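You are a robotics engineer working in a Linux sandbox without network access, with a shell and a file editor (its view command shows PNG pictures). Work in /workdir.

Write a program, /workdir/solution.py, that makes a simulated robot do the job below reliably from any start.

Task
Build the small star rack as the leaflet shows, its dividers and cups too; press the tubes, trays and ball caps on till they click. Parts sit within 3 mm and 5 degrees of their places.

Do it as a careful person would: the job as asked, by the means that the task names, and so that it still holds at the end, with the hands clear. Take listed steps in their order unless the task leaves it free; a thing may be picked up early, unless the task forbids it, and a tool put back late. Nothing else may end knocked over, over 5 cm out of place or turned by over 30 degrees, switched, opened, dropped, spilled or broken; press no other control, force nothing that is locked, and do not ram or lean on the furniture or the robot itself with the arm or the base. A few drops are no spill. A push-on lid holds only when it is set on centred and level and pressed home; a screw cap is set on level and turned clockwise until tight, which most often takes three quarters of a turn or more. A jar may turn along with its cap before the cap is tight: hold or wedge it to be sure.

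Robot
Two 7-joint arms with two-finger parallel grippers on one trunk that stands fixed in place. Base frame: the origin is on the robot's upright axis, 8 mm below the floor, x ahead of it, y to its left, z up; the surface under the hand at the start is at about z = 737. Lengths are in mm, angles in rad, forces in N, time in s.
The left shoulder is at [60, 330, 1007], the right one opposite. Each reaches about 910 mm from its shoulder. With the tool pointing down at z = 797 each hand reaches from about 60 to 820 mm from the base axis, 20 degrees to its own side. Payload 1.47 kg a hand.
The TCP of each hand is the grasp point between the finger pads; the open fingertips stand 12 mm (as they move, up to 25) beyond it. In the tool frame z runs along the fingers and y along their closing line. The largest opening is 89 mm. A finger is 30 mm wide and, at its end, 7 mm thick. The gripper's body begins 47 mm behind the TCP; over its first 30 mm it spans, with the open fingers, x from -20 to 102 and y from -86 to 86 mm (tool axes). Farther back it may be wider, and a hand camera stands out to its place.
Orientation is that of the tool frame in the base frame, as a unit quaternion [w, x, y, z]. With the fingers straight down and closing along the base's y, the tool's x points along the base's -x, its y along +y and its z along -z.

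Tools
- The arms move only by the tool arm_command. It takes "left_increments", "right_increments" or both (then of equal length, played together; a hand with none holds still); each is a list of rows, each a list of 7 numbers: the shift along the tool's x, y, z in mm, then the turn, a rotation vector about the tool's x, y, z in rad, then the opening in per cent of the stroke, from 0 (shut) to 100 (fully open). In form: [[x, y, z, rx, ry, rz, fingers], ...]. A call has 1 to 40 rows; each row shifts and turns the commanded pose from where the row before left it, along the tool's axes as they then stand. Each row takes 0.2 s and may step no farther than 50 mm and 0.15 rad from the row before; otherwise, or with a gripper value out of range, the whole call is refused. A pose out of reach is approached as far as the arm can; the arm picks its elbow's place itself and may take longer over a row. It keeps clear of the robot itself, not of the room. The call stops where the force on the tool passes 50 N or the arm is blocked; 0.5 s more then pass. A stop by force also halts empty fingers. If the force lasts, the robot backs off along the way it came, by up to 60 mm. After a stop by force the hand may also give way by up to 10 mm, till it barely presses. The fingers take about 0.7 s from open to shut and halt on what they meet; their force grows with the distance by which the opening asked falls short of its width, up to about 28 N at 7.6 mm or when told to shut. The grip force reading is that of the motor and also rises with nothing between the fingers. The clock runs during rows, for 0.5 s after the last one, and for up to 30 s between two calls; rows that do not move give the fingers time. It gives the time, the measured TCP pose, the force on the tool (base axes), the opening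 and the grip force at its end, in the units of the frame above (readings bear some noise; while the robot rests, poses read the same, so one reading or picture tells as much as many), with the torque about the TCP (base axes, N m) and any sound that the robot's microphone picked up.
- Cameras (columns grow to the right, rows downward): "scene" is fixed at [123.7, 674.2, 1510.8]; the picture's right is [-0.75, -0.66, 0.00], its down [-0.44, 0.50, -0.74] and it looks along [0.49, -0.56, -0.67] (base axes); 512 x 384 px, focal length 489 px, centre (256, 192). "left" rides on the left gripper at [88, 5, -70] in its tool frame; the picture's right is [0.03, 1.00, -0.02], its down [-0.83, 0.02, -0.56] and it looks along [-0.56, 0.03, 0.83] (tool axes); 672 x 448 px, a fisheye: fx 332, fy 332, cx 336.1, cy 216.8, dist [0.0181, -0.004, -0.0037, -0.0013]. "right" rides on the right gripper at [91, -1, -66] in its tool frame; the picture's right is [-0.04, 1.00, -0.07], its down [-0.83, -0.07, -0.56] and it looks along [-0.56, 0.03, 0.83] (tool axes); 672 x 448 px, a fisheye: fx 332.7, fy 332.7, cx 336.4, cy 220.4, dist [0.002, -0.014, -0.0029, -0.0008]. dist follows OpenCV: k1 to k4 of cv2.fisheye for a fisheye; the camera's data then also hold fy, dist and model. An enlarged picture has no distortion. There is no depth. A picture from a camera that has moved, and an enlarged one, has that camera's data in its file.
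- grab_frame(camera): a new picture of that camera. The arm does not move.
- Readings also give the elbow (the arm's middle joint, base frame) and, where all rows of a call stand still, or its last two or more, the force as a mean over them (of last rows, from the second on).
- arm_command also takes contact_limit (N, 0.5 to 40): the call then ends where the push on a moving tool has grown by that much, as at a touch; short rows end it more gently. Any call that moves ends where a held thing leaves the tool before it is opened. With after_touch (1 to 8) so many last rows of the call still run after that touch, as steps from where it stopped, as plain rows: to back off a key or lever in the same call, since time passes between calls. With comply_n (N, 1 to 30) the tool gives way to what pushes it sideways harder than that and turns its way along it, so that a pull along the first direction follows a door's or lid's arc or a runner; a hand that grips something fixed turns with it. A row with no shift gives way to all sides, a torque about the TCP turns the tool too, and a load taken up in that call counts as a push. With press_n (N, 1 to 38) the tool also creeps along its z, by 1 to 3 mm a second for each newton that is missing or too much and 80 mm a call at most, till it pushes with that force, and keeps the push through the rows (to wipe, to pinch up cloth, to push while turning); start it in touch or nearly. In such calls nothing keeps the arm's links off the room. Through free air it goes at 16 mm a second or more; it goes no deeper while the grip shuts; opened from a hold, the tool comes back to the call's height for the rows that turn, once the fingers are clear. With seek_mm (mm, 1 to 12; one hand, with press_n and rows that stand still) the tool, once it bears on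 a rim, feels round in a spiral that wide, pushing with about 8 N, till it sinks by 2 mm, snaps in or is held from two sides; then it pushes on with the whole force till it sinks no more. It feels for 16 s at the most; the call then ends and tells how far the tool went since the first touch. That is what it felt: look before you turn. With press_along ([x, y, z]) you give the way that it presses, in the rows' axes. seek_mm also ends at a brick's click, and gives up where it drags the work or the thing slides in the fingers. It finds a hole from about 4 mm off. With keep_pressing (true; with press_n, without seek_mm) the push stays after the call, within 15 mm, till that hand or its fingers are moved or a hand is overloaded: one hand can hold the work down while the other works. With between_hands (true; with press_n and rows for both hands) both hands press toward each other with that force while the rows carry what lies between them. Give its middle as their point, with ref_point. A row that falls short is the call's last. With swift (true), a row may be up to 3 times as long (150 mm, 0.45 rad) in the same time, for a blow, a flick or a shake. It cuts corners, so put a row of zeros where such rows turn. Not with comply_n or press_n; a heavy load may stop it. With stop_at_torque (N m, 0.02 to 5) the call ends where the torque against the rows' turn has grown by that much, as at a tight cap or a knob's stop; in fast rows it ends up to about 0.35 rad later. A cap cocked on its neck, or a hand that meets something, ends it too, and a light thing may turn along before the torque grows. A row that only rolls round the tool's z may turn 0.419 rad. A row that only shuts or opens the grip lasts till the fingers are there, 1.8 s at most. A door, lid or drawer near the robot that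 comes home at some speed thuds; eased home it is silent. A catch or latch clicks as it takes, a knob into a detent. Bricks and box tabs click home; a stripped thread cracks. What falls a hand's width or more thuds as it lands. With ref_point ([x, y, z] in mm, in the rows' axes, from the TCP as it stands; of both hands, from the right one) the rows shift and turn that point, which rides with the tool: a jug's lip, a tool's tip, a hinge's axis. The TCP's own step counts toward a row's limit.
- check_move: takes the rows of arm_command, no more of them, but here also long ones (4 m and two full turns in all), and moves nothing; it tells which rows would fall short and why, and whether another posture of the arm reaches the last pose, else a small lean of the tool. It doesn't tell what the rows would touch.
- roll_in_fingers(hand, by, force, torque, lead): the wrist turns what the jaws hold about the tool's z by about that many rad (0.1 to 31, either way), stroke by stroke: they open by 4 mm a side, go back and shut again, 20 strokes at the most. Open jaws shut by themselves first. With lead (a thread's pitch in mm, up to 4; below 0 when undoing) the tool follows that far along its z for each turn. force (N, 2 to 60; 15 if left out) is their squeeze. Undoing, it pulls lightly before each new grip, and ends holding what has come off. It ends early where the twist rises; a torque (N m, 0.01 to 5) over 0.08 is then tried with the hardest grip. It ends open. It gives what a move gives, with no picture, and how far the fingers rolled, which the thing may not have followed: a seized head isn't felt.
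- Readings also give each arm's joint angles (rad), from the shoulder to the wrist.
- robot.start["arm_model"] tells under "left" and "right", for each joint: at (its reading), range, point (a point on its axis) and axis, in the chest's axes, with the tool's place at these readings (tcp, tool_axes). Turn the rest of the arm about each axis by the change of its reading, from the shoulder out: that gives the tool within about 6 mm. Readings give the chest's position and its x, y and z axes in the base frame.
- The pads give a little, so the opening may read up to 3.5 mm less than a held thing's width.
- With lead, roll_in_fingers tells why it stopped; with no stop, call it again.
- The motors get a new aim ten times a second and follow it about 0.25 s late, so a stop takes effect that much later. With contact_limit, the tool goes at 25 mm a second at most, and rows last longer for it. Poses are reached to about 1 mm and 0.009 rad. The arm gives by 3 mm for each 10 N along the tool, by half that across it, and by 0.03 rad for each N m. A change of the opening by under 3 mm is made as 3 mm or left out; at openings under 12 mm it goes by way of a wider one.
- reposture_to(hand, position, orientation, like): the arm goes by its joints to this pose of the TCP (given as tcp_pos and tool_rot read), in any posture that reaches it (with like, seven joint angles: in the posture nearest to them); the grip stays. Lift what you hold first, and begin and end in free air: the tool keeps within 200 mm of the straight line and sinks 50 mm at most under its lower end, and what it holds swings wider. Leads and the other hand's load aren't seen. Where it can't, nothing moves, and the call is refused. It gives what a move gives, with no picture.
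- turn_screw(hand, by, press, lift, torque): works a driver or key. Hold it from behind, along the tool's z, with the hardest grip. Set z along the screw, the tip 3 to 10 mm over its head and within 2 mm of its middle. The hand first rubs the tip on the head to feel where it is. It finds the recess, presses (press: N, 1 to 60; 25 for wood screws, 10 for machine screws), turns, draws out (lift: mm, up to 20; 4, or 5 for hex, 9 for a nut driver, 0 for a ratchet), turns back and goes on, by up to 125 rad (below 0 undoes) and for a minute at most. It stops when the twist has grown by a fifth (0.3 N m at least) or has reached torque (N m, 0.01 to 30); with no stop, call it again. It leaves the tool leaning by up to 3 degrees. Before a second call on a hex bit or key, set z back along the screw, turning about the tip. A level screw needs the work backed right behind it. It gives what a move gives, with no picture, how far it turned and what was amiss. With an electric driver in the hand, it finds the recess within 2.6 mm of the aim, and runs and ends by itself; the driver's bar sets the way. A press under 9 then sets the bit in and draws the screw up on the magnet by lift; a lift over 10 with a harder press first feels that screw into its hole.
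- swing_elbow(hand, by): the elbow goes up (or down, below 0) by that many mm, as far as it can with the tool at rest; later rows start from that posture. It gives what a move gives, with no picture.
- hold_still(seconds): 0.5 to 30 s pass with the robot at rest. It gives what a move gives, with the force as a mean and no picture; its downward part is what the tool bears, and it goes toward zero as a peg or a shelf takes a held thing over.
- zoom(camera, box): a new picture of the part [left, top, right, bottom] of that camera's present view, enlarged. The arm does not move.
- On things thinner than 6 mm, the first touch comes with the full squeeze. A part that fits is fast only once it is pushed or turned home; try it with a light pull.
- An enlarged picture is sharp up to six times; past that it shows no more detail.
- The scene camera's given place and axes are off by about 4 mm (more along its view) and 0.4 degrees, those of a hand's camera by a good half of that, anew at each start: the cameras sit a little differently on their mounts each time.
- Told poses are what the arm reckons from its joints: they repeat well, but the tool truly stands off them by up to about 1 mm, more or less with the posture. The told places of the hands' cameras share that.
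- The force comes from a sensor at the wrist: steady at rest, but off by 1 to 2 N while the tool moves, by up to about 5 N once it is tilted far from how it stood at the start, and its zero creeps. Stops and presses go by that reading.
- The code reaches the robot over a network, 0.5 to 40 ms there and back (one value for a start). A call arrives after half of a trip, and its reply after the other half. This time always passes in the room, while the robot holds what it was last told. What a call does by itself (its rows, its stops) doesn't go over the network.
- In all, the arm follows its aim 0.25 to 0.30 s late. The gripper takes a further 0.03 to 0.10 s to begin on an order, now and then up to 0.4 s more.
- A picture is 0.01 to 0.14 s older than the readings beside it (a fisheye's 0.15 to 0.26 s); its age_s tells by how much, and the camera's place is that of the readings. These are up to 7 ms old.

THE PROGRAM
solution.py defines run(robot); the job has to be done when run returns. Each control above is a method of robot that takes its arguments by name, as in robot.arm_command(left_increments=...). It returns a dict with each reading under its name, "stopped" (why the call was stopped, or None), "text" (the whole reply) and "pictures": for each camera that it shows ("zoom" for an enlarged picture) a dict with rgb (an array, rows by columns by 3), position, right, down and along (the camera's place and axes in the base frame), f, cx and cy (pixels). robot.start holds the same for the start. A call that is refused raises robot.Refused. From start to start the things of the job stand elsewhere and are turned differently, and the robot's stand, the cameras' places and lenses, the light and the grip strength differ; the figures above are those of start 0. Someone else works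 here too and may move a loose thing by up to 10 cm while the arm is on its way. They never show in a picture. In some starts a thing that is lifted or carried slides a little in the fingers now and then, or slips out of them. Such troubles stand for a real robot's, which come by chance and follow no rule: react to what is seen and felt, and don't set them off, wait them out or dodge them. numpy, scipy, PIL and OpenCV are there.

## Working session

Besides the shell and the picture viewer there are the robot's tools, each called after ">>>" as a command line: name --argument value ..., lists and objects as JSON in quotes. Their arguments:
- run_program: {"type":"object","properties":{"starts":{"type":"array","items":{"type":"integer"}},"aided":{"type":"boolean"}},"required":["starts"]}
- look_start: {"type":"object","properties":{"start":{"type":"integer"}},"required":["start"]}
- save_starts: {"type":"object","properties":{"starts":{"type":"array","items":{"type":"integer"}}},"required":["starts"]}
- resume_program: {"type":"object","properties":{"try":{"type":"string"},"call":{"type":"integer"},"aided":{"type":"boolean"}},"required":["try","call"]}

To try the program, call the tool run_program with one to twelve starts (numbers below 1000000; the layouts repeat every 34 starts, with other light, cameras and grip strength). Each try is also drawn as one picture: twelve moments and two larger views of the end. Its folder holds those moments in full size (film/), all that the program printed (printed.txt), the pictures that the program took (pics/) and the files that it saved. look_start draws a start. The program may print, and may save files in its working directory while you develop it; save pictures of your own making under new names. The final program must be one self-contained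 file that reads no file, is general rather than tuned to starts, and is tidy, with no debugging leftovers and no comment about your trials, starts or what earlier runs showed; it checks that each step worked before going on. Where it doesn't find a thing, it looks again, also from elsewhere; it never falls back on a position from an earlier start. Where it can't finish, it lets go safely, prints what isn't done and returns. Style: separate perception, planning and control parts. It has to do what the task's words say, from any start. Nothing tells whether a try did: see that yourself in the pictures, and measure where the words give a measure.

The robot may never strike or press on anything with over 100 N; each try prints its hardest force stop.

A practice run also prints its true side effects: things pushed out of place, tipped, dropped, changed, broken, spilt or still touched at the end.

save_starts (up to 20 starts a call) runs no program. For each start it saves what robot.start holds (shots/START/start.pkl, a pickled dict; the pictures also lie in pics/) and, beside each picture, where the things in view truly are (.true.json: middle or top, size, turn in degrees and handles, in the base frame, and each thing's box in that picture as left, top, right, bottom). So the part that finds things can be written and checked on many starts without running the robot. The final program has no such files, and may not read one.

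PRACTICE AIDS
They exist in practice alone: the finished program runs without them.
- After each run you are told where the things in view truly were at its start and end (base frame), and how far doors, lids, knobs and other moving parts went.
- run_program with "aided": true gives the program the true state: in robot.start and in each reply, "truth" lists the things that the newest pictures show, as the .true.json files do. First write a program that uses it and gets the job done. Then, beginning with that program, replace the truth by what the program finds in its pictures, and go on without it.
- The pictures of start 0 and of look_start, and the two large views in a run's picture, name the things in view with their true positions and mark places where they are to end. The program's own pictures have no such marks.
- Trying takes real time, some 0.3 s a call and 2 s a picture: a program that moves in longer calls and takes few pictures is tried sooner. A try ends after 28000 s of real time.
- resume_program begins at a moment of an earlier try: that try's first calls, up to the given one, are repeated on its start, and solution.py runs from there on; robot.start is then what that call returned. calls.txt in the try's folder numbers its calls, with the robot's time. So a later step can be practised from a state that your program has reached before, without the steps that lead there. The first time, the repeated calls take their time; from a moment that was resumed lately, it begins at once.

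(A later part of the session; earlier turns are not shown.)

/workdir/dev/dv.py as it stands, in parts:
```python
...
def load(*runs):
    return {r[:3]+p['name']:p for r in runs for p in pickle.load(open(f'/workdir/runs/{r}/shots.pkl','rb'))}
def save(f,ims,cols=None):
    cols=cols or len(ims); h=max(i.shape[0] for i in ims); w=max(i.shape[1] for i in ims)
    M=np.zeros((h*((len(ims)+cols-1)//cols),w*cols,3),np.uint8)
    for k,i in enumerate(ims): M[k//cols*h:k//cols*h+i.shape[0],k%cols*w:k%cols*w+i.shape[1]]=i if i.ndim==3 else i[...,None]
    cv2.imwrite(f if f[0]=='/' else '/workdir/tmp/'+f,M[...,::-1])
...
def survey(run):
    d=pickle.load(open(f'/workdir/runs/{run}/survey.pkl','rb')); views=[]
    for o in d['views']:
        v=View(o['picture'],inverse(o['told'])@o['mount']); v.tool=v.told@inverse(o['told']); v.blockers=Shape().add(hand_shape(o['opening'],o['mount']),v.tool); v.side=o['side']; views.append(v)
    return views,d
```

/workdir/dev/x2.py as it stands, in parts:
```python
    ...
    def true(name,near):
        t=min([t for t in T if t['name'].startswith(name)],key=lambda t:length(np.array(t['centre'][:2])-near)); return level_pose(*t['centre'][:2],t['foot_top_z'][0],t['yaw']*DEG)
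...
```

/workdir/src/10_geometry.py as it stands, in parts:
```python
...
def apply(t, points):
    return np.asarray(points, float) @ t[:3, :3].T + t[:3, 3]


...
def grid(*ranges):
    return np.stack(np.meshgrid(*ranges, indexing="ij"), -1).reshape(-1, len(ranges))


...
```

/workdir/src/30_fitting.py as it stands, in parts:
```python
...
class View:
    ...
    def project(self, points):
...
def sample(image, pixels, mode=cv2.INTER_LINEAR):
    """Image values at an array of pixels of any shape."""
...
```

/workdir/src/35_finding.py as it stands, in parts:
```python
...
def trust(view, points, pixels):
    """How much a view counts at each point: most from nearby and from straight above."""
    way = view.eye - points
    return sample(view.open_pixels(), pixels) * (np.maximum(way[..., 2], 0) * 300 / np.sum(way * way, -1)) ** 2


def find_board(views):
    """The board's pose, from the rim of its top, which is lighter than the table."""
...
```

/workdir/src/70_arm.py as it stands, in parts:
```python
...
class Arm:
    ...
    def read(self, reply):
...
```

```bash
cd /workdir; cat src/35_finding.py src/70_arm.py dev/x3.py dev/dv.py
```

```text
# ======================================================================================
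# PERCEPTION: finding the board and the parts in pictures from above
# ======================================================================================

def trust(view, points, pixels):
    """How much a view counts at each point: most from nearby and from straight above."""
    way = view.eye - points
    return sample(view.open_pixels(), pixels) * (np.maximum(way[..., 2], 0) * 300 / np.sum(way * way, -1)) ** 2


def find_board(views):
    """The board's pose, from the rim of its top, which is lighter than the table."""
    xs, ys = np.arange(100, 940, 4.0), np.arange(-740, 740, 4.0)
    points = grid(xs, ys, [BOARD_GUESS]).reshape(len(xs), len(ys), 3)
    rise, total = np.zeros((len(xs), len(ys), 2), np.float32), 0.03
    for view in views:
        pixels = view.project(points)
        weight = cv2.erode(trust(view, points, pixels), np.ones((5, 5)))[..., None]
        slope = np.stack(np.gradient(cv2.GaussianBlur(np.log(sample(view.tones, pixels)).mean(-1), (0, 0), 1)), -1)
        rise, total = rise + weight * slope / (length(slope)[..., None] + 0.01), total + weight
    rise = cv2.GaussianBlur((rise / total).astype(np.float32), (0, 0), 1)
    centres = grid(np.arange(320, 720, 4.0), np.arange(-260, 260, 4.0))
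    rim, inward = BOARD.points[::2], np.cross(Z, BOARD.tangents[::2])
    best = (-np.inf, None)
    for yaw in steps(16, 1) * DEG:
        axes = turn(Z * yaw)
        cells = (centres[:, None] + (rim @ axes.T)[:, :2] - (xs[0], ys[0])) / 4
        score = sample(rise, cells[..., ::-1]).reshape(len(centres), -1) @ (inward @ axes.T)[:, :2].ravel()
        best = max(best, (score.max(), level_pose(*centres[score.argmax()], BOARD_GUESS, yaw)), key=lambda pair: pair[0])
    at = search_pose(BOARD, best[1], views, best[1], (6, 6, 16), (0, 0, 0.8), 2.0)
    return refine_pose(BOARD, at, views, Freedom(at, [4, 4, 4], [0, 0, 1]), reaches=(4, 3, 2, 1.5))


HUES = {"purple": (-25, 24), "pink": (24, 75), "orange": (82, 163), "yellow": (165, 205)}
CUES = ["purple", "pink", "orange", "yellow", "blue", "white"]
CELL, LAYER = 2.0, 4.0
TIPPED = turn(Y * 90 * DEG)

# The ways that each kind may rest on a floor, its middle over the origin, and after what turn each looks the same.
RESTS = {
    "tray": [(pose(), 180)],
    "tube": [(pose(), 0), (pose((-35, 0, TUBE_RADIUS), TIPPED), 180)],
    "cap": [(pose(), 0), (pose((-14, 0, 8.3), turn(Y * 83 * DEG)), 360)],
    "divider": [(pose(), 180), (pose((-18, 0, 1.55), TIPPED), 360)],
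    "cup": [(pose(), 180), (pose((-23, 0, 19), TIPPED), 360), (pose((0, 23, 28), turn(X * 90 * DEG)), 360)],
}
# Points of each kind that show its colour from most sides.
PROBES = {
    "tray": np.vstack([grid([-88, 88], [-60, -30, 0, 30, 60], [42]), grid([-50, 0, 50], [-60, 60], [42]), grid([-60, 60], [-35, 35], [14])]),
    "tube": np.vstack([Shape().ring(0, 0, 69.5, 6.8, 8).points, grid([0], [0], [5, 20, 35, 50, 62])]),
    "cap": np.vstack([Shape().ring(0, 0, BALL_HEIGHT, 7, 6).points, Shape().ring(0, 0, 3, 5.5, 4).points, grid([0], [0], [10, 24])]),
    "divider": np.vstack([grid([0], [-53, -35, 0, 35, 53], [4, 26]), grid([0], [-10, 10], [39])]),
    "cup": np.vstack([grid([-16, 16], [-24, 0, 24], [4, 42]), grid([0], [-26, 26], [42])]),
}


class Part:
    """A part of the kit; seat is its pose on the base tray once it is built in."""

    def __init__(self, colour, kind, at):
        self.colour, self.kind, self.at, self.seat = colour, kind, at, None
        self.shape = SHAPES[kind]

    def __str__(self):
        return f"{self.colour} {self.kind}"

    @property
    def middle(self):
        return apply(self.at, PROBES[self.kind].mean(0))


def colour_cues(view, board):
    """For each pixel, how much it looks like each colour of the kit; colours are taken against the board's."""
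    logs = np.log(cv2.GaussianBlur(view.rgb.astype(np.float32), (0, 0), 0.9) + 6)
    points = apply(board, grid(steps(170, 6), steps(395, 6), [0]))
    pixels = view.project(points)
    weights = trust(view, points, pixels)
    if not weights.any():
        return None
    wood = sample(logs, pixels[weights > 0.15 * weights.max()])
    reference = np.median(wood, 0)
    for _ in range(3):
        off = (wood - reference).std(1)
        reference = np.median(wood[off <= 1.2 * np.median(off)], 0)
    red, green, blue = np.moveaxis(logs - reference, -1, 0)
    hue, chroma = np.arctan2(red - green, blue - green) / DEG, np.hypot(red - green, blue - green)
    cues = {name: np.clip(((high - low) / 2 - np.abs(wrap(hue - (low + high) / 2, 360))) / 6 + 0.7, 0, 1)
            * np.clip((chroma - 0.12) / (0.55 if name in ("yellow", "orange") else 0.25), 0, 1) for name, (low, high) in HUES.items()}
    cues["blue"] = np.clip((blue - red - 0.5) / 0.35, 0, 1) * np.clip((green - red - 0.08) / 0.15, 0, 1)
    cues["white"] = (np.clip((1.12 * blue - 0.68 * red - 0.08 * green - 0.06) / 0.28, 0, 1) * (1 - cues["blue"])
                     * np.clip((0.1 + green - red) / 0.08, 0, 1) * np.clip((green + 0.6) / 0.3, 0, 1))
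    return np.stack([cues[name] for name in CUES], -1).astype(np.float32)


class Overhead:
    """Colour cues of several views, brought together in level layers over a window of the table."""

    def __init__(self, views, board, middle, half):
        self.board, self.layers = board, {}
        self.cues = [(view, cues) for view in views for cues in [colour_cues(view, board)] if cues is not None]
        self.xs, self.ys = (np.arange(m - h, m + h, CELL) for m, h in zip(middle, half))
        self.cells = grid(self.xs, self.ys).reshape(len(self.xs), len(self.ys), 2)

    def layer(self, height):
        """The mean cues at about a height: colours by rows by columns."""
        level = round((height - self.board[2, 3]) / LAYER)
        if level not in self.layers:
            size = self.cells.shape[1::-1]
            xs, ys = (cv2.resize(self.cells[..., k], (size[0] // 5, size[1] // 5)) for k in (0, 1))
            points = np.dstack([xs, ys, np.full_like(xs, self.board[2, 3] + level * LAYER)])
            total, weights = 0.0, 0.02
            for view, cues in self.cues:
                pixels = view.project(points).astype(np.float32)
                weight = cv2.resize(trust(view, points, pixels).astype(np.float32), size)[..., None]
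                pixels = cv2.resize(pixels, size)
                seen = np.dstack([cv2.remap(np.ascontiguousarray(half), pixels, None, cv2.INTER_LINEAR) for half in np.dsplit(cues, 2)])
                total, weights = total + weight * seen, weights + weight
            self.layers[level] = np.ascontiguousarray(np.moveaxis(total / weights, -1, 0))
        return self.layers[level]

    def mean_cue(self, colour, points):
        """For each cell, the mean cue at these points, taken from that cell."""
        total = np.zeros(self.cells.shape[:2], np.float32)
        rows, columns = total.shape
        for x, y, z in points:
            i, j = round(x / CELL), round(y / CELL)
            total[max(-i, 0):rows - max(i, 0), max(-j, 0):columns - max(j, 0)] += \
                self.layer(z)[CUES.index(colour), max(i, 0):rows + min(i, 0), max(j, 0):columns + min(j, 0)]
        return total / len(points)

    def propose(self, colour, kind, floors, count):
        """The likeliest poses of a kind on some floors, each a height with the cells where it is the floor."""
        found = []
        for (rest, period), (height, where) in itertools.product(RESTS[kind], floors):
            inside = apply(shifted(rest, Z * height), PROBES[kind])
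            half = np.abs(inside[:, :2]).max(0) + (20 if kind == "tray" else 10)
            around = np.array(rounded_rectangle(*half, half.min() * 0.6, Z * inside[:, 2].mean()))[::2 if period == 0 else 1]
            yaws = np.arange(0, max(period, 1), min(30, 280 / half.max())) * DEG
            best, which = np.full(self.cells.shape[:2], -1.0, np.float32), np.zeros(self.cells.shape[:2], int)
            for k, yaw in enumerate(yaws):
                score = self.mean_cue(colour, inside @ turn(Z * yaw).T) - 0.7 * self.mean_cue(colour, around @ turn(Z * yaw).T)
                which[score > best] = k
                best = np.maximum(best, score)
            peaks = (best == ndimage.maximum_filter(best, 2 * round(min(half.min(), 25) / CELL / 1.3) + 1)) & (best > 0.12) & where
            found += [(best[i, j], level_pose(*self.cells[i, j], height, yaws[which[i, j]]) @ rest)
                      for i, j in sorted(np.argwhere(peaks), key=lambda cell: -best[tuple(cell)])[:count]]
        return sorted(found, key=lambda pair: -pair[0])

    def floors(self):
        """The board and the table round it, which ends a little in front of the board."""
        local = (self.cells - self.board[:2, 3]) @ self.board[:2, :2]
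        outside = (np.abs(local) - BOARD_HALF).max(-1)
        return [(self.board[2, 3], outside < 4), (self.board[2, 3] - BOARD_THICKNESS, (outside > 0) & (local[..., 0] > -BOARD_HALF[0] - 55))]


def best_views(views, point, count=4):
    weights = [float(trust(view, point, view.project(point))) for view in views]
    return [views[k] for k in np.argsort(weights)[::-1][:count] if weights[k] > 0.12 * max(weights)]


def spun(at, centre, yaw):
    """A pose turned about the upright through a point."""
    return level_pose(*centre, yaw) @ shifted(at, -centre)


def fit_resting(kind, at, views, reach, turned=True):
    """Fits a part that rests on a floor near a guess; with turned, also the ways round that look much the same."""
    shape, middle = SHAPES[kind], apply(at, PROBES[kind].mean(0))
    upright = tilt_of(at) < 0.3
    round_ = upright and kind in ("tube", "cap")
    ways = {"tray": 2, "cup": 2, "cap": 1 if upright else 6}.get(kind, 1) if turned else 1
    slack = 0 if round_ else {"tray": 4, "divider": 6, "cup": 12, "tube": 10, "cap": 30}[kind]
    step = max(0.6, 1.1 / max(view.scale(middle) for view in views))
    fits = []
    for way in range(ways):
        guess = search_pose(shape, spun(at, middle, 2 * math.pi * way / ways), views, pose(middle), (reach, reach, 0), (0, 0, slack),
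                            step * (1.6 if kind == "tray" else 1))
        if kind == "tray":
            guess = search_pose(shape, guess, views, pose(middle), (2, 2, 6), (4, 4, 0), 1.6 * step)
        free = Freedom(pose(middle), (3, 3, 3 if kind == "tray" else 0.5), (2, 2, 2) if kind == "tray" else (0.2, 0.2, slack))
        fits.append(refine_pose(shape, guess, views, free, reaches=(2 * step, 1.2 * step, 0.7 * step), most=400))
    return max(fits, key=lambda fit: fit.support)


def clashes(part, others):
    """Whether a part would fill room that another one takes."""
    return any(length(part.middle - other.middle) < 200
               and (other.shape.distance(apply(inverse(other.at) @ part.at, PROBES[part.kind])) < 0.5).mean() > 0.15 for other in others)


def colour_share(overhead, part, colour):
    """How much of a colour the views show on a part."""
    points = apply(part.at, PROBES[part.kind])
    total, weights = 0.0, 1e-6
    for view, cues in overhead.cues:
        pixels = view.project(points)
        weight = trust(view, points, pixels) * ~view.blockers.hides(points, view.eye)
        total, weights = total + weight @ sample(cues[..., CUES.index(colour)], pixels), weights + weight.sum()
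    return total / weights


def find_parts(overhead, colour, kind, count, known, floors):
    """Up to so many parts of one colour and kind that are not known yet; they become blockers of the views."""
    views, rated = [view for view, _ in overhead.cues], []
    for score, at in overhead.propose(colour, kind, floors, 2 * count + 3):
        part = Part(colour, kind, at)
        near = best_views(views, part.middle)
        if not near or clashes(part, known) or (kind == "tray" and any(merit > 1.2 for merit, _ in rated)):
            continue
        fit = fit_resting(kind, at, near, 6)
        part.at, share = fit.at, colour_share(overhead, Part(colour, kind, fit.at), colour)
        usual = tilt_of(fit.at) < 0.3 or kind == "cap"
        part.rating = (score, fit.support, share)
        if fit.support > 0.38 and fit.count > 40 and share > 0.35:
            outside = (np.abs(apply(inverse(overhead.board), part.middle)[:2]) - BOARD_HALF).max()
            doubt = 0.2 * (len(near) < 2) + 0.2 * np.clip(outside / 60, 0, 1) * (kind != "tray")
            rated.append((fit.support + 0.5 * score + 0.3 * share + 0.15 * usual - doubt, part))
    found = []
    for _, part in sorted(rated, key=lambda pair: -pair[0]):
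        if len(found) < count and not clashes(part, known + found):
            found.append(part)
    for view, part in itertools.product(views, found):
        view.blockers.add(part.shape, part.at)
    return found


# ======================================================================================
# CONTROL: one arm with its hand and camera
# ======================================================================================

class Trouble(Exception):
    """A step did not go as planned."""


class Arm:
    def __init__(self, robot, side):
        self.robot, self.side = robot, side
        self.chain = Chain(robot.start, side)
        self.sounds = []
        self.read(robot.start)
        self.aim, self.asked = self.at, STROKE
        self.lens = View(robot.start["pictures"][side])
        self.told_mount = inverse(self.at) @ self.lens.told
        self.mount = calibrate_mount(self.lens, self.told_mount, self.opening)

    def read(self, reply):
        w, x, y, z = reply[self.side + "_tool_rot"]
        self.at = pose(reply[self.side + "_tcp_pos"], Rotation.from_quat([x, y, z, w]).as_matrix())
        self.opening = reply[self.side + "_opening"]
        self.squeeze = reply[self.side + "_gripper_force"]
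        self.force = np.array(reply[self.side + "_wrist_force"])
        self.joints = np.array(reply[self.side + "_joint angles"])
        self.elbow = np.array(reply[self.side + "_elbow"])
        self.stopped = reply["stopped"]
        if reply.get("heard"):
            self.sounds.append(str(reply["heard"]))

    def rows(self, poses):
        moves = [inverse(a) @ b for a, b in zip([self.aim] + poses, poses)]
        return [[float(value) for value in (*move[:3, 3], *turn_of(move), 100 * self.asked / STROKE)] for move in moves]

    def command(self, poses, **options):
        """Plays poses, one to a row, and tells whether all of them were played."""
        for first in range(0, len(poses), 40):
            batch = poses[first:first + 40]
            self.read(self.robot.arm_command(**{self.side + "_increments": self.rows(batch)}, **options))
            if self.stopped:
                self.aim = self.at
                return False
            self.aim = batch[-1]
        return True

    def spaced(self, waypoints, step):
        poses = []
        for a, b in zip([self.aim] + waypoints, waypoints):
            distance, angle = gap_between(a, b)
            count = math.ceil(max(distance / step, angle / min(0.14, step / 150)) - 1e-3)
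            poses += [between(a, b, (k + 1) / count) for k in range(count)]
        return poses

    def move(self, waypoints, step=45.0):
        """Goes through free air, step mm to a row, and tells whether the hand got there."""
        if not self.command(self.spaced(waypoints, step) + waypoints[-1:]):
            return False
        if gap_between(self.at, self.aim)[0] > 1.5:
            self.command([self.aim] * 2)
        distance, angle = gap_between(self.at, waypoints[-1])
        arrived = distance < 3 and angle < 0.03
        self.aim = between(self.aim, self.at, 0.35) if arrived else self.at
        return arrived

    def set_opening(self, width):
        if abs(width - self.asked) > 0.5:
            self.asked = width
            self.command([self.aim])

    def look(self, target=None, radius=60.0):
        """A picture of the hand's camera, enlarged around a target if one is given."""
        picture = None
        if target is not None:
            self.lens.camera = self.at @ self.mount
            middle, half = self.lens.project(target), max(radius * self.lens.scale(target), 40)
            box = np.clip([middle - half, middle + half], 0, self.lens.size)
            if (box[1] - box[0]).min() > half:
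                picture = self.robot.zoom(camera=self.side, box=[int(value) for value in box.ravel()])["pictures"]["zoom"]
        if picture is None:
            picture = self.robot.grab_frame(camera=self.side)["pictures"][self.side]
        view = View(picture, inverse(self.told_mount) @ self.mount)
        view.tool = view.told @ inverse(self.told_mount)
        view.blockers = Shape().add(hand_shape(self.opening, self.mount), view.tool)
        return view


import pickle,time
np.set_printoptions(precision=2,suppress=True,linewidth=170)
def glide(arm,goal):
    q=arm.chain.solve(np.array([arm.aim,goal]))[0]; a=arm.chain.winding(arm.aim,arm.joints[6]); b=arm.chain.winding(goal,q[1,6]); n=int(max(2,abs(b-a)/.13+2,length(goal[:3,3]-arm.aim[:3,3])/40+1,angle_between(goal[:3,2],arm.aim[:3,2])/.1))
    return [pose(arm.aim[:3,3]+s*(goal[:3,3]-arm.aim[:3,3]),tool_axes(arm.aim[:3,2]+s*(goal[:3,2]-arm.aim[:3,2]),a+s*(b-a))) for s in np.arange(1,n+1)/n]
def run(robot):
    t0=time.time(); arms={s:Arm(robot,s) for s in ('left','right')}; out=[]; truth={}
    class Tap:
        def __getattr__(s,k):
            def f(**kw):
                r=getattr(robot,k)(**kw)
                for t in r.get('truth') or []: truth[(t['name'],tuple(t['centre']))]=t
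                s.last=r
                return r
            return f
    tap=Tap()
    for a in arms.values(): a.robot=tap
    def park(a,sg): a.move(glide(a,pose((330,sg*480,1100),tool_axes(-Z,math.pi))))
    park(arms['right'],-1)
    for side,sg in (('left',1),('right',-1)):
        a=arms[side]
        for x,y in ((400,340),(590,360),(590,120),(400,110)):
            R=tool_axes((math.sin(.45),0,-math.cos(.45)),math.pi); T=pose(np.array((x,sg*y,1100))-R@a.mount[:3,3],R)
            ok=a.move(glide(a,T)); v=a.look()
            p=dict(tap.last['pictures'][side]); out.append(dict(picture=p,side=side,opening=a.opening,told=a.told_mount,mount=a.mount))
        park(a,sg)
    sc=tap.grab_frame(camera='scene')['pictures']['scene']
    pickle.dump(dict(views=out,scene=dict(sc),truth=list(truth.values()),start={k:v for k,v in robot.start.items() if k!='pictures'}),open('survey.pkl','wb')); print('wall',time.time()-t0,'sim',tap.last.get('t'),len(truth))
"""dev helper: loads src parts into one namespace"""
import glob,pickle,json,sys,time,os
for _f in sorted(glob.glob('/workdir/src/*.py')): exec(compile(open(_f).read(),_f,'exec'))
np.set_printoptions(precision=2,suppress=True,linewidth=170)
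def load(*runs):
    return {r[:3]+p['name']:p for r in runs for p in pickle.load(open(f'/workdir/runs/{r}/shots.pkl','rb'))}
def save(f,ims,cols=None):
    cols=cols or len(ims); h=max(i.shape[0] for i in ims); w=max(i.shape[1] for i in ims)
    M=np.zeros((h*((len(ims)+cols-1)//cols),w*cols,3),np.uint8)
    for k,i in enumerate(ims): M[k//cols*h:k//cols*h+i.shape[0],k%cols*w:k%cols*w+i.shape[1]]=i if i.ndim==3 else i[...,None]
    cv2.imwrite(f if f[0]=='/' else '/workdir/tmp/'+f,M[...,::-1])
def overlay(view,items,s=1,crop=None,most=1500):
    im=cv2.resize(view.rgb,None,fx=s,fy=s,interpolation=cv2.INTER_CUBIC); allp=[]
    for k,(sh,at) in enumerate(items):
        p,t=visible_edges(sh,at,view,most)
        if len(p)==0: continue
        u=(view.project(apply(at,p))+0.5)*s-0.5; allp.append(u)
        for q in np.round(u).astype(int): im[q[1],q[0]]=[(0,255,255),(255,255,255),(0,255,0)][0]
    if crop and allp:
        u=np.vstack(allp); lo=np.maximum(u.min(0)-crop,0).astype(int); hi=(u.max(0)+crop).astype(int); im=im[lo[1]:hi[1],lo[0]:hi[0]]
    return im
def fitdims(make,P,free,obs,iters=8,reaches=None,percam=(0.3,0.03),handeye=True,posesig=None,verbose=True):
    """obs: list of dict(at=pose, views=[View]); fits the dims, the poses, a common hand-eye change and small per-view changes"""
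    P=dict(P); reaches=reaches or [2,1.5,1,1,0.7,0.5,0.4,0.4,0.3,0.3]
    views=[v for o in obs for v in o['views']]; nv=len(views); nd=len(free); no=len(obs); n=nd+6*no+6+6*nv
    HE=np.zeros(6); PV=np.zeros((nv,6)); base=[v.camera.copy() for v in views]; P0=dict(P)
    for reach in reaches:
        N=np.zeros((n,n)); g=np.zeros(n); res=[]; j=0
        for io,o in enumerate(obs):
            at=o['at']; mk=o.get('make',make); sh=mk(P); alt=[mk({**P,k:P[k]+1e-4}) for k in free]
            for v in o['views']:
                eye=apply(inverse(at),v.eye); p,t=sh.outline(eye)
                ok=v.holds(v.project(apply(at,p)),6)&(length(np.cross(unit(p-eye),t))>0.3); idx=np.flatnonzero(ok); idx=idx[~sh.hides(p[idx],eye)]; idx=idx[~v.blockers.hides(apply(at,p[idx]),v.eye,1.0)]
                if len(idx)>5:
                    W=apply(at,p[idx]); off,w,sl=edge_terms(v,W,t[idx]@at[:3,:3].T,reach)
                    J=np.zeros((len(idx),n))
                    for k,a in enumerate(alt):
                        q=a.outline(eye)[0]
                        if len(q)==len(p): J[:,k]=(sl*((q[idx]-p[idx])@at[:3,:3].T)).sum(1)*1e4
                    J[:,nd+6*io:nd+6*io+6]=(sl[:,None]@Freedom(at,[1]*3,[1]*3).slopes(W))[:,0]
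                    c=-(sl[:,None]@Freedom(v.camera,[1]*3,[1]*3).slopes(W))[:,0]
                    J[:,nd+6*no:nd+6*no+6]=c; J[:,nd+6*no+6+6*j:nd+6*no+12+6*j]=c
                    w=w*0.2; N+=J.T@(J*w[:,None]); g+=J.T@(w*off); res.append(np.sqrt((w*off**2).sum()/w.sum()))
                j+=1
        sig=np.r_[[3]*nd,np.tile(posesig if posesig is not None else [5,5,5,.05,.05,.1],no),([2]*3+[.005]*3) if handeye else [1e-4]*3+[1e-6]*3,np.tile([percam[0]]*3+[percam[1]*DEG]*3,nv)]
        cur=np.r_[[P[k]-P0[k] for k in free],np.zeros(6*no),HE,PV.ravel()]
        N+=np.diag(sig**-2.); g-=cur/sig**2; d=np.linalg.solve(N,g)
        for k,name in enumerate(free): P[name]+=d[k]
        for io,o in enumerate(obs): e=d[nd+6*io:nd+6*io+6]; o['at']=o['at']@pose(e[:3],turn(e[3:]))
        HE+=d[nd+6*no:nd+6*no+6]; PV+=d[nd+6*no+6:].reshape(-1,6)
        for v,b,e in zip(views,base,PV): v.camera=b@pose(HE[:3]+e[:3],turn(HE[3:]+e[3:]))
    sd=np.sqrt(np.diag(np.linalg.inv(N)))
    if verbose:
        print('rms',np.round(res,2)); print(' '.join('%s=%.2f(%.2f)'%(k,P[k],s) for k,s in zip(free,sd)))
        print('handeye',HE[:3],HE[3:]/DEG,'perview rms',np.sqrt((PV[:,:3]**2).mean(0)),np.sqrt((PV[:,3:]**2).mean(0))/DEG)
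        for o in obs: print('pose',o['at'][:3,3],turn_of(o['at'])/DEG)
    return P,pose(HE[:3],turn(HE[3:])),PV
def survey(run):
    d=pickle.load(open(f'/workdir/runs/{run}/survey.pkl','rb')); views=[]
    for o in d['views']:
        v=View(o['picture'],inverse(o['told'])@o['mount']); v.tool=v.told@inverse(o['told']); v.blockers=Shape().add(hand_shape(o['opening'],o['mount']),v.tool); v.side=o['side']; views.append(v)
    return views,d
```

View /workdir/start0/pics/000_scene.png

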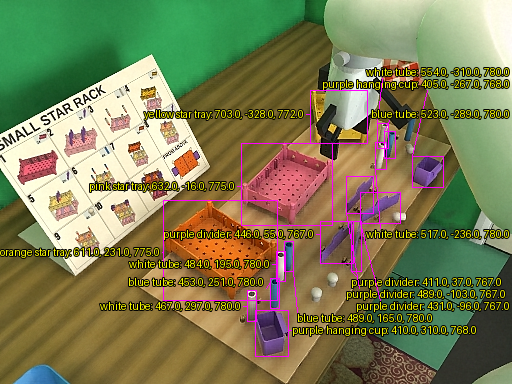

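```bash
cd /workdir; ls; ls runs | tail -30; ls tmp | head -80; cat build.py; cat dev/xlib2.py; cat dev/x2.py
```

```text
dev
mont.py
pics
runs
shots
solution.py
src
start0
tmp
002_start1
003_start0
004_start0
005_start0
006_start0
007_start12
007_start5
008_start0
009_start0
010_start1
010_start10
010_start13
010_start16
010_start17
010_start18
010_start19
010_start2
010_start4
010_start6
010_start7
010_start8
a.png
a.txt
b.png
b.txt
c.png
col.pkl
fing.pkl
founda.pkl
foundb.pkl
foundc.pkl
he0_left.pkl
layouts.png
import pickle,time
from PIL import Image
np.set_printoptions(precision=2,suppress=True,linewidth=170)
DOWN=np.diag([-1.,1,-1])
def tool(p,yaw,pitch=0): return pose(p,turn(Z*yaw*DEG)@DOWN@turn(Y*pitch*DEG))
def qR(q): return Rotation.from_quat([q[1],q[2],q[3],q[0]]).as_matrix()
class H:
    def __init__(s,robot,side):
        s.r=robot; s.side=side; s.take(robot.start); s.aim=s.at; s.pct=100; s.n=0
        v=View(robot.start['pictures'][side]); s.told=inverse(s.at)@v.told; s.mount=s.told
    def calibrate(s):
        v=View(s.r.start['pictures'][s.side]); v.camera=s.told; sh=finger_shape(s.opening)
        a=search_pose(sh,np.eye(4),[v],s.told,(5,5,11),(0,0,0),0.6); f=refine_pose(sh,a,[v],Freedom(s.told,[2,2,4],[.15]*3),np.eye(4),reaches=(.8,.6,.4))
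        s.mount=inverse(f.at)@s.told; print('cal',s.mount[:3,3]-s.told[:3,3],f.support)
    def take(s,r):
        s.reply=r; s.at=pose(r[s.side+'_tcp_pos'],qR(r[s.side+'_tool_rot'])); s.opening=r[s.side+'_opening']; s.force=np.array(r[s.side+'_wrist_force'])
    def play(s,poses,tag='',**kw):
        rows=[];a=s.aim
        for p in poses: d=inverse(a)@p; rows.append([float(x) for x in np.r_[d[:3,3],turn_of(d),s.pct]]); a=p
        r=s.r.arm_command(**{s.side+'_increments':rows},**kw); s.take(r); s.aim=a
        e=s.at[:3,3]-a[:3,3]
        if r['stopped'] or length(e)>2.5 or 'press_n' in kw: s.aim=s.at
        extra=[l for l in r['text'].split('\n') if not l.startswith(('left_','right_','chest','t:','left joints','right joints'))]
        if tag: print(tag,'t',r['t'],'at',s.at[:3,3],'err',e,turn_of(s.at@inverse(a))/DEG,'F',s.force,'op',s.opening,r[s.side+'_gripper_force'],r['stopped'],extra,[k for k in r if k not in s.r.start])
        return r
    def go(s,T,step=40,tag='',still=0,**kw):
        d,a=gap_between(s.aim,T); n=max(1,math.ceil(d/step),math.ceil(a/.14)); ps=[between(s.aim,T,(k+1)/n) for k in range(n)]+[T]*still
        for i in range(0,len(ps),40): r=s.play(ps[i:i+40],tag,**kw)
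        return r
    def by(s,d,**kw): return s.go(shifted(s.aim,d),**kw)
    def grip(s,mm,tag='grip'): s.pct=mm/STROKE*100; return s.play([s.aim],tag)
    def look(s,target=None,rad=60):
        if target is None: p=s.r.grab_frame(camera=s.side)['pictures'][s.side]
        else:
            v=View(s.r.start['pictures'][s.side]); v.camera=s.at@s.mount; u=v.project(np.array(target,float)); w=rad*v.scale(np.array(target))
            p=s.r.zoom(camera=s.side,box=[int(max(0,u[0]-w)),int(max(0,u[1]-w)),int(min(672,u[0]+w)),int(min(448,u[1]+w))])['pictures']['zoom']
        v=View(p,inverse(s.told)@s.mount); v.tool=v.told@inverse(s.told); v.blockers=Shape().add(hand_shape(s.opening,s.mount),v.tool); return v
def show(view,items,name):
    im=view.rgb.copy()
    for sh,at in items:
        p,t=visible_edges(sh,at,view,1500)
        for q in np.round(view.project(apply(at,p))).astype(int): im[q[1],q[0]]=(0,255,255)
    Image.fromarray(im).save(name+'.png')
def locate(h,kind,at,flip=False,reach=4,zoom=None,name=None):
    v=h.look(*( (apply(at,(0,0,25)),zoom) if zoom else ())); sh=SHAPES[kind]; fits=[]
    for fl in (0,1) if flip else (0,):
        a=at@level_pose(0,0,0,fl*np.pi); a=search_pose(sh,a,[v],a,(reach,reach,2),(0,0,0 if kind in('tube','cap') else 2))
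        fits.append(refine_pose(sh,a,[v],Freedom(a,[3,3,1],[.5,.5,2] if kind=='tray' else [.01,.01,2])))
    f=max(fits,key=lambda f:f.support); print('  ',kind,f.at[:3,3],turn_of(f.at)/DEG,round(f.support,2),f.count)
    if name: show(v,[(sh,f.at)],name)
    return f.at
def inhand(h,kind,G,v):
    sh=SHAPES[kind]; at=v.tool@G; fr=v.tool@pose((0,0,15))
    a=search_pose(sh,at,[v],fr,(3,0,3),(0,3,0),0.7); f=refine_pose(sh,a,[v],Freedom(fr,[2,.3,2],[1,2,1]),at,reaches=(1,.6,.4))
    D=inverse(fr)@f.at@inverse(at)@fr; print('   in hand',kind,D[:3,3],turn_of(D)/DEG,round(f.support,2),f.count); return inverse(v.tool)@f.at
def run(robot):
    L=H(robot,'left'); R=H(robot,'right'); L.calibrate(); R.calibrate()
    T=robot.start['truth']
    def true(name,near):
        t=min([t for t in T if t['name'].startswith(name)],key=lambda t:length(np.array(t['centre'][:2])-near)); return level_pose(*t['centre'][:2],t['foot_top_z'][0],t['yaw']*DEG)
    print(robot.check_move(left_increments=[[0,0,10,0,0,0,100],[-400,0,0,0,0,0,100]]))
    R.go(tool((400,-450,1050),0))
    rng=np.random.default_rng(0)
    L.go(tool((520,0,950),0)); E=[]
    for k in range(24):
        L.by(rng.normal(size=3)*[1,1,0]+[0,0,4*(-1)**k],still=k//8); E.append(np.r_[L.at[:3,3]-L.aim[:3,3],turn_of(L.at@inverse(L.aim))/DEG])
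    print(np.array(E).T)
    rack=locate(L,'tray',true('pink',(0,0)),True)
    # divider
    D=true('purple div',(446,55)); L.grip(16); L.go(tool(D[:3,3]+[0,0,130],91)); D=locate(L,'divider',D,name='d0')
    yaw=yaw_of(D)/DEG+180
    L.go(tool(D[:3,3]+[0,0,130],yaw)); D=locate(L,'divider',D,name='d1')
    L.go(tool(D[:3,3]+[0,0,75],yaw)); L.go(tool(D[:3,3]+[0,0,49],yaw),step=10,tag='down'); G=inverse(L.at)@D; L.grip(0); L.by(Z*80,tag='lift')
    v=L.look(); G=inhand(L,'divider',G,v); show(v,[(SHAPES['divider'],v.tool@G)],'d2')
    if math.sin(yaw_of(rack))<0: side=level_pose(0,0,0,0)
    else: side=level_pose(0,0,0,np.pi)
    goal=lambda:rack@pose((40,0,16))@level_pose(0,0,0,0)
    g=min([rack@level_pose(40,0,16,a) for a in (0,np.pi)],key=lambda g:abs(wrap(yaw_of(g@inverse(G)@pose(axes=DOWN))-np.pi/2)))
    rel=inverse(rack)@g
    L.go(shifted(g@inverse(G),Z*75),still=1); v=L.look(); G=inhand(L,'divider',G,v); rack=locate(L,'tray',rack,reach=2); g=rack@rel; show(v,[(SHAPES['divider'],v.tool@G),(SHAPES['tray'],rack)],'d3')
    L.go(shifted(g@inverse(G),Z*36),step=15,tag='over'); L.go(shifted(g@inverse(G),-Z*2),step=5,contact_limit=5,tag='insert'); print('   depth left',(L.at@G)[2,3]-g[2,3])
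    L.grip(16); L.by(Z*60); v=L.look(); show(v,[(SHAPES['divider'],g)],'d4'); locate(L,'divider',g); print(g[:3,3])
    # tubes
    for k,(near,post) in enumerate([((484,195),0),((467,297),3)]):
        B=true('white',near); L.grip(28); L.by(Z*40); L.go(tool(B[:3,3]+[0,0,140],45),still=1); B=locate(L,'tube',B,zoom=50,name='t%d0'%k)
        L.go(tool(B[:3,3]+[0,0,100],45)); L.go(tool(B[:3,3]+[0,0,70],45),step=10,tag='down'); G=inverse(L.at)@B; L.grip(0); L.by(Z*100,tag='lift')
        posts=sorted([apply(rack,(*p,RIM)) for p in POSTS],key=lambda p:-p[1])[:2]; p=posts[k]
        L.go(tool(p+[0,0,70+30],0),still=1); v=L.look(); vz=L.look(p+[0,0,45],55); G=inhand(L,'tube',G,v); G=inhand(L,'tube',G,vz); rel=apply(inverse(rack),p); rack=locate(L,'tray',rack,reach=2); p=apply(rack,rel)
        show(vz,[(SHAPES['tube'],v.tool@G),(SHAPES['tray'],rack)],'t%d1'%k)
        cur=L.at@G; g=pose(p,swing(cur[:3,2],Z)@cur[:3,:3]); Tg=g@inverse(G)
        L.go(shifted(Tg,Z*15),step=10,tag='over'); L.go(shifted(Tg,-Z*3),step=3,contact_limit=4,tag='insert'); print('   depth left',(L.at@G)[2,3]-g[2,3])
        if k==0:
            for j in range(10): L.by(-Z*1.5,tag='push',still=2); print('   depth left',(L.at@G)[2,3]-g[2,3])
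        else:
            for f in (10,20,30,38): L.play([L.aim]*6,tag='press%d'%f,press_n=f); print('   depth left',(L.at@G)[2,3]-g[2,3])
        v=L.look(p+[0,0,35],55); show(v,[(SHAPES['tube'],g)],'t%d2'%k); inhand(L,'tube',G,v)
        L.grip(28); L.by(Z*40,tag='off'); locate(L,'tube',g,zoom=50,name='t%d3'%k); print(g[:3,3])cat: build.py: No such file or directory
```

```bash
cd /workdir; cat dev/t_ortho.py; cat dev/t_find.py; cat > dev/t_ortho2.py <<'E'
exec(open('/workdir/dev/dv.py').read())
data,boards=pickle.load(open('/workdir/tmp/col.pkl','rb'))
print(type(boards), list(boards)[:3] if isinstance(boards,dict) else len(boards))
ims=[]
for run in sys.argv[1:]:
    views,d=survey(run); b=find_board(views).at
    pts=apply(b,grid(np.arange(420,-260,-1.0),np.arange(560,-520,-1.0),[1.5])).reshape(680,1080,3)
    tot=0;W=1e-6
    for v in views:
        px=v.project(pts); w=trust(v,pts,px)[...,None]**4
        tot=tot+w*sample(v.rgb.astype(np.float32),px); W=W+w
    ims.append((tot/W).astype(np.uint8))
save('a.png',ims,1)
E
OMP_NUM_THREADS=1 python dev/t_ortho2.py 010_start1 010_start7
```

```text
exec(open('/workdir/dev/dv.py').read())
ims=[]
for run in ['009_start0']+[f'010_start{k}' for k in (1,2,4,6,7,8,10,13,16,17,18,19)][:11]:
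    views,d=survey(run); z=[t for t in d['truth'] if 'tube' in t['name']][0]['foot_top_z'][0]
    xs=np.arange(900,180,-2.);ys=np.arange(660,-660,-2.); P=np.dstack([*np.meshgrid(xs,ys,indexing='ij'),np.full((len(xs),len(ys)),z)])
    best=np.full(P.shape[:2],1e9); im=np.zeros(P.shape,np.uint8)
    for v in views:
        u=v.project(P); ok=v.holds(u)&(u[...,1]<265); dist=np.where(ok,length(P-v.eye),1e9); m=dist<best; im[m]=sample(v.rgb,u)[m]; best=np.minimum(best,dist)
    cv2.putText(im,run[9:],(5,20),0,.6,(255,255,255)); ims.append(im)
save('a.png',ims,3)
exec(open('/workdir/dev/dv.py').read())
data,boards=pickle.load(open('/workdir/tmp/col.pkl','rb')); res={}
for run in sys.argv[2:]:
    views,d=survey(run); board=shifted(boards[run],Z*1.5); t0=time.time(); oh=Overhead(views,board,board[:2,3],(310,560)); known=[]; line=''
    for colour,kind,n in (('pink','tray',1),('yellow','tray',1),('orange','tray',1),('purple','cup',2),('blue','tube',4),('white','tube',4),('purple','divider',4),('white','cap',4)):
        got=find_parts(oh,colour,kind,n,known,oh.floors()); known+=got; line+=' |'+kind[:3]+('' if len(got)==n else ' MISSING')
        for p in got:
            mid=apply(p.at,(-3.8*(kind=='cup'),0,dict(tray=30,cup=23,divider=21.5,tube=35,cap=0)[kind])); tr=[length(mid-t['centre']) for t in d['truth'] if t['name'].startswith(colour) and t['name'].endswith(kind)]
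            line+=' %d/%d%s%s'%(p.rating[1]*100,p.rating[2]*100,'L' if tilt_of(p.at)>.3 else '','?' if tr and min(tr)>3.5 else '')
    print(run[9:],'%.0fs'%(time.time()-t0),line,flush=True); res[run]=[(p.colour,p.kind,p.at) for p in known]
pickle.dump(res,open('/workdir/tmp/found%s.pkl'%sys.argv[1],'wb'))
<class 'dict'> ['009_start0', '010_start1', '010_start2']
```

View /workdir/tmp/a.png

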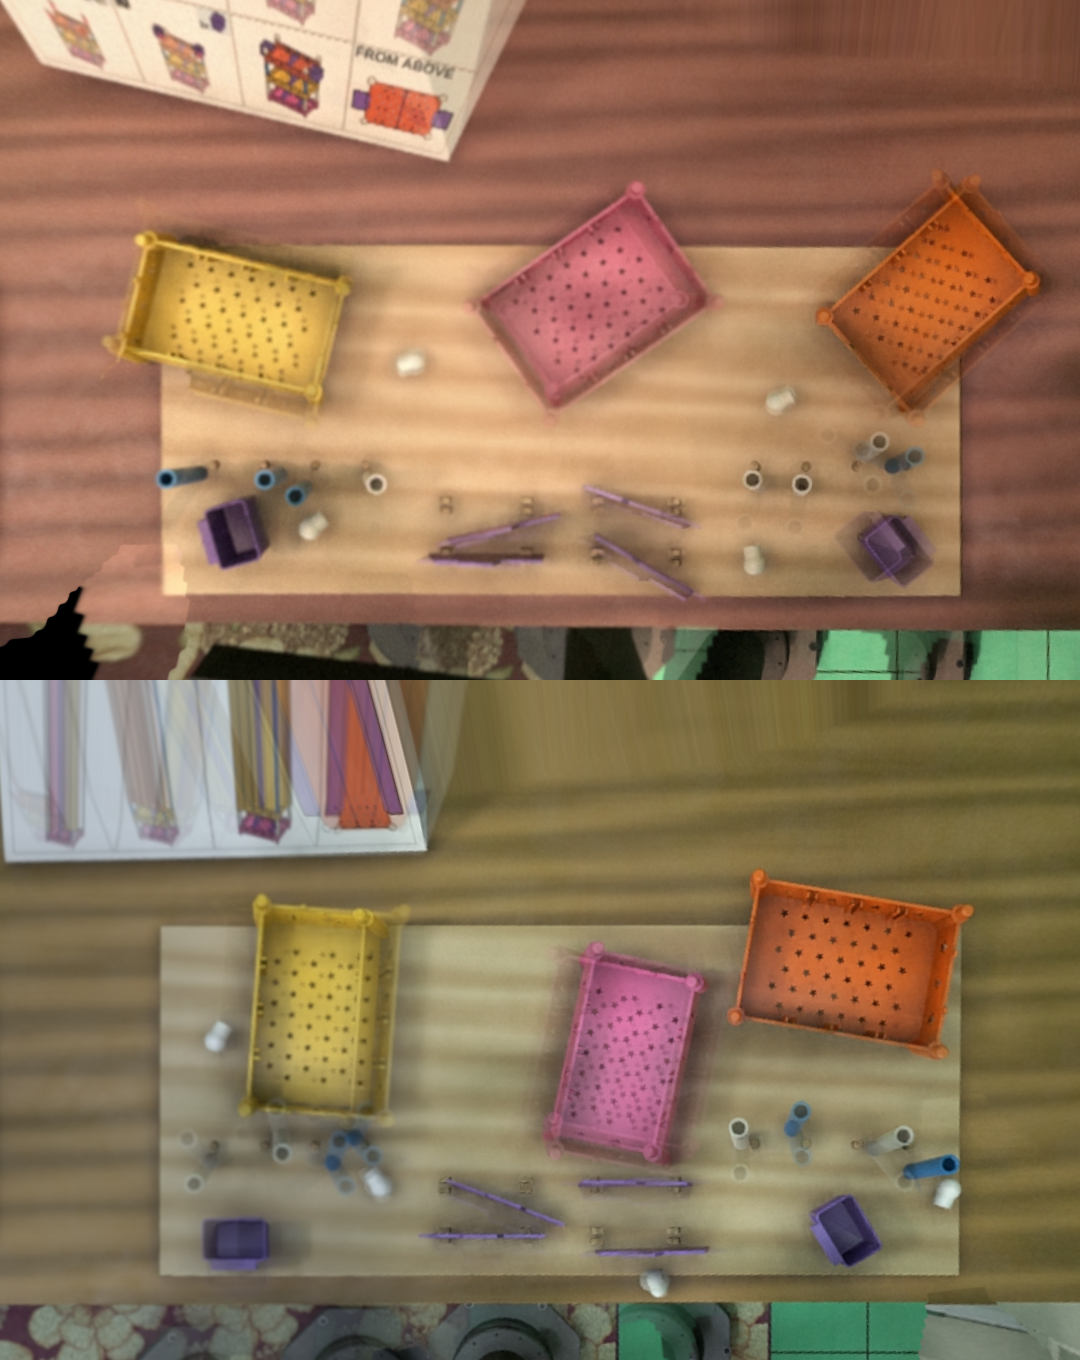

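```bash
cd /workdir; cat > dev/t_ortho2.py <<'E'
exec(open('/workdir/dev/dv.py').read())
data,boards=pickle.load(open('/workdir/tmp/col.pkl','rb'))
ims=[]
for run in list(boards)[:12]:
    views,d=survey(run); b=boards[run]
    xs=np.arange(420,-260,-3.0); ys=np.arange(800,-800,-3.0)
    pts=apply(b,grid(xs,ys,[-6.5])).reshape(len(xs),len(ys),3)
    tot=0;W=1e-12
    for v in views:
        px=v.project(pts); w=trust(v,pts,px)[...,None]**4
        tot=tot+w*sample(v.rgb.astype(np.float32),px); W=W+w
    im=(tot/W).astype(np.uint8); im[(420-230)//3,::4]=(0,255,255); cv2.putText(im,run[9:],(5,20),0,.6,(255,255,255)); ims.append(im)
save('a.png',ims,3)
E
OMP_NUM_THREADS=1 python dev/t_ortho2.py; python - <<'E'
import json,glob
for s in (0,1,2,3,5,9,11,12,14,15):
    f=glob.glob(f'/workdir/shots/{s}/pics/*scene.true.json')
    if not f: continue
    d=json.load(open(f[0])); d=d if isinstance(d,list) else d.get('things',d)
    print(s,sorted({t['name'] for t in d}) if isinstance(d,list) else list(d))
    break
E
```

```text
0 ['blue tube', 'orange star tray', 'pink star tray', 'purple divider', 'purple hanging cup', 'white tube', 'yellow star tray']
```

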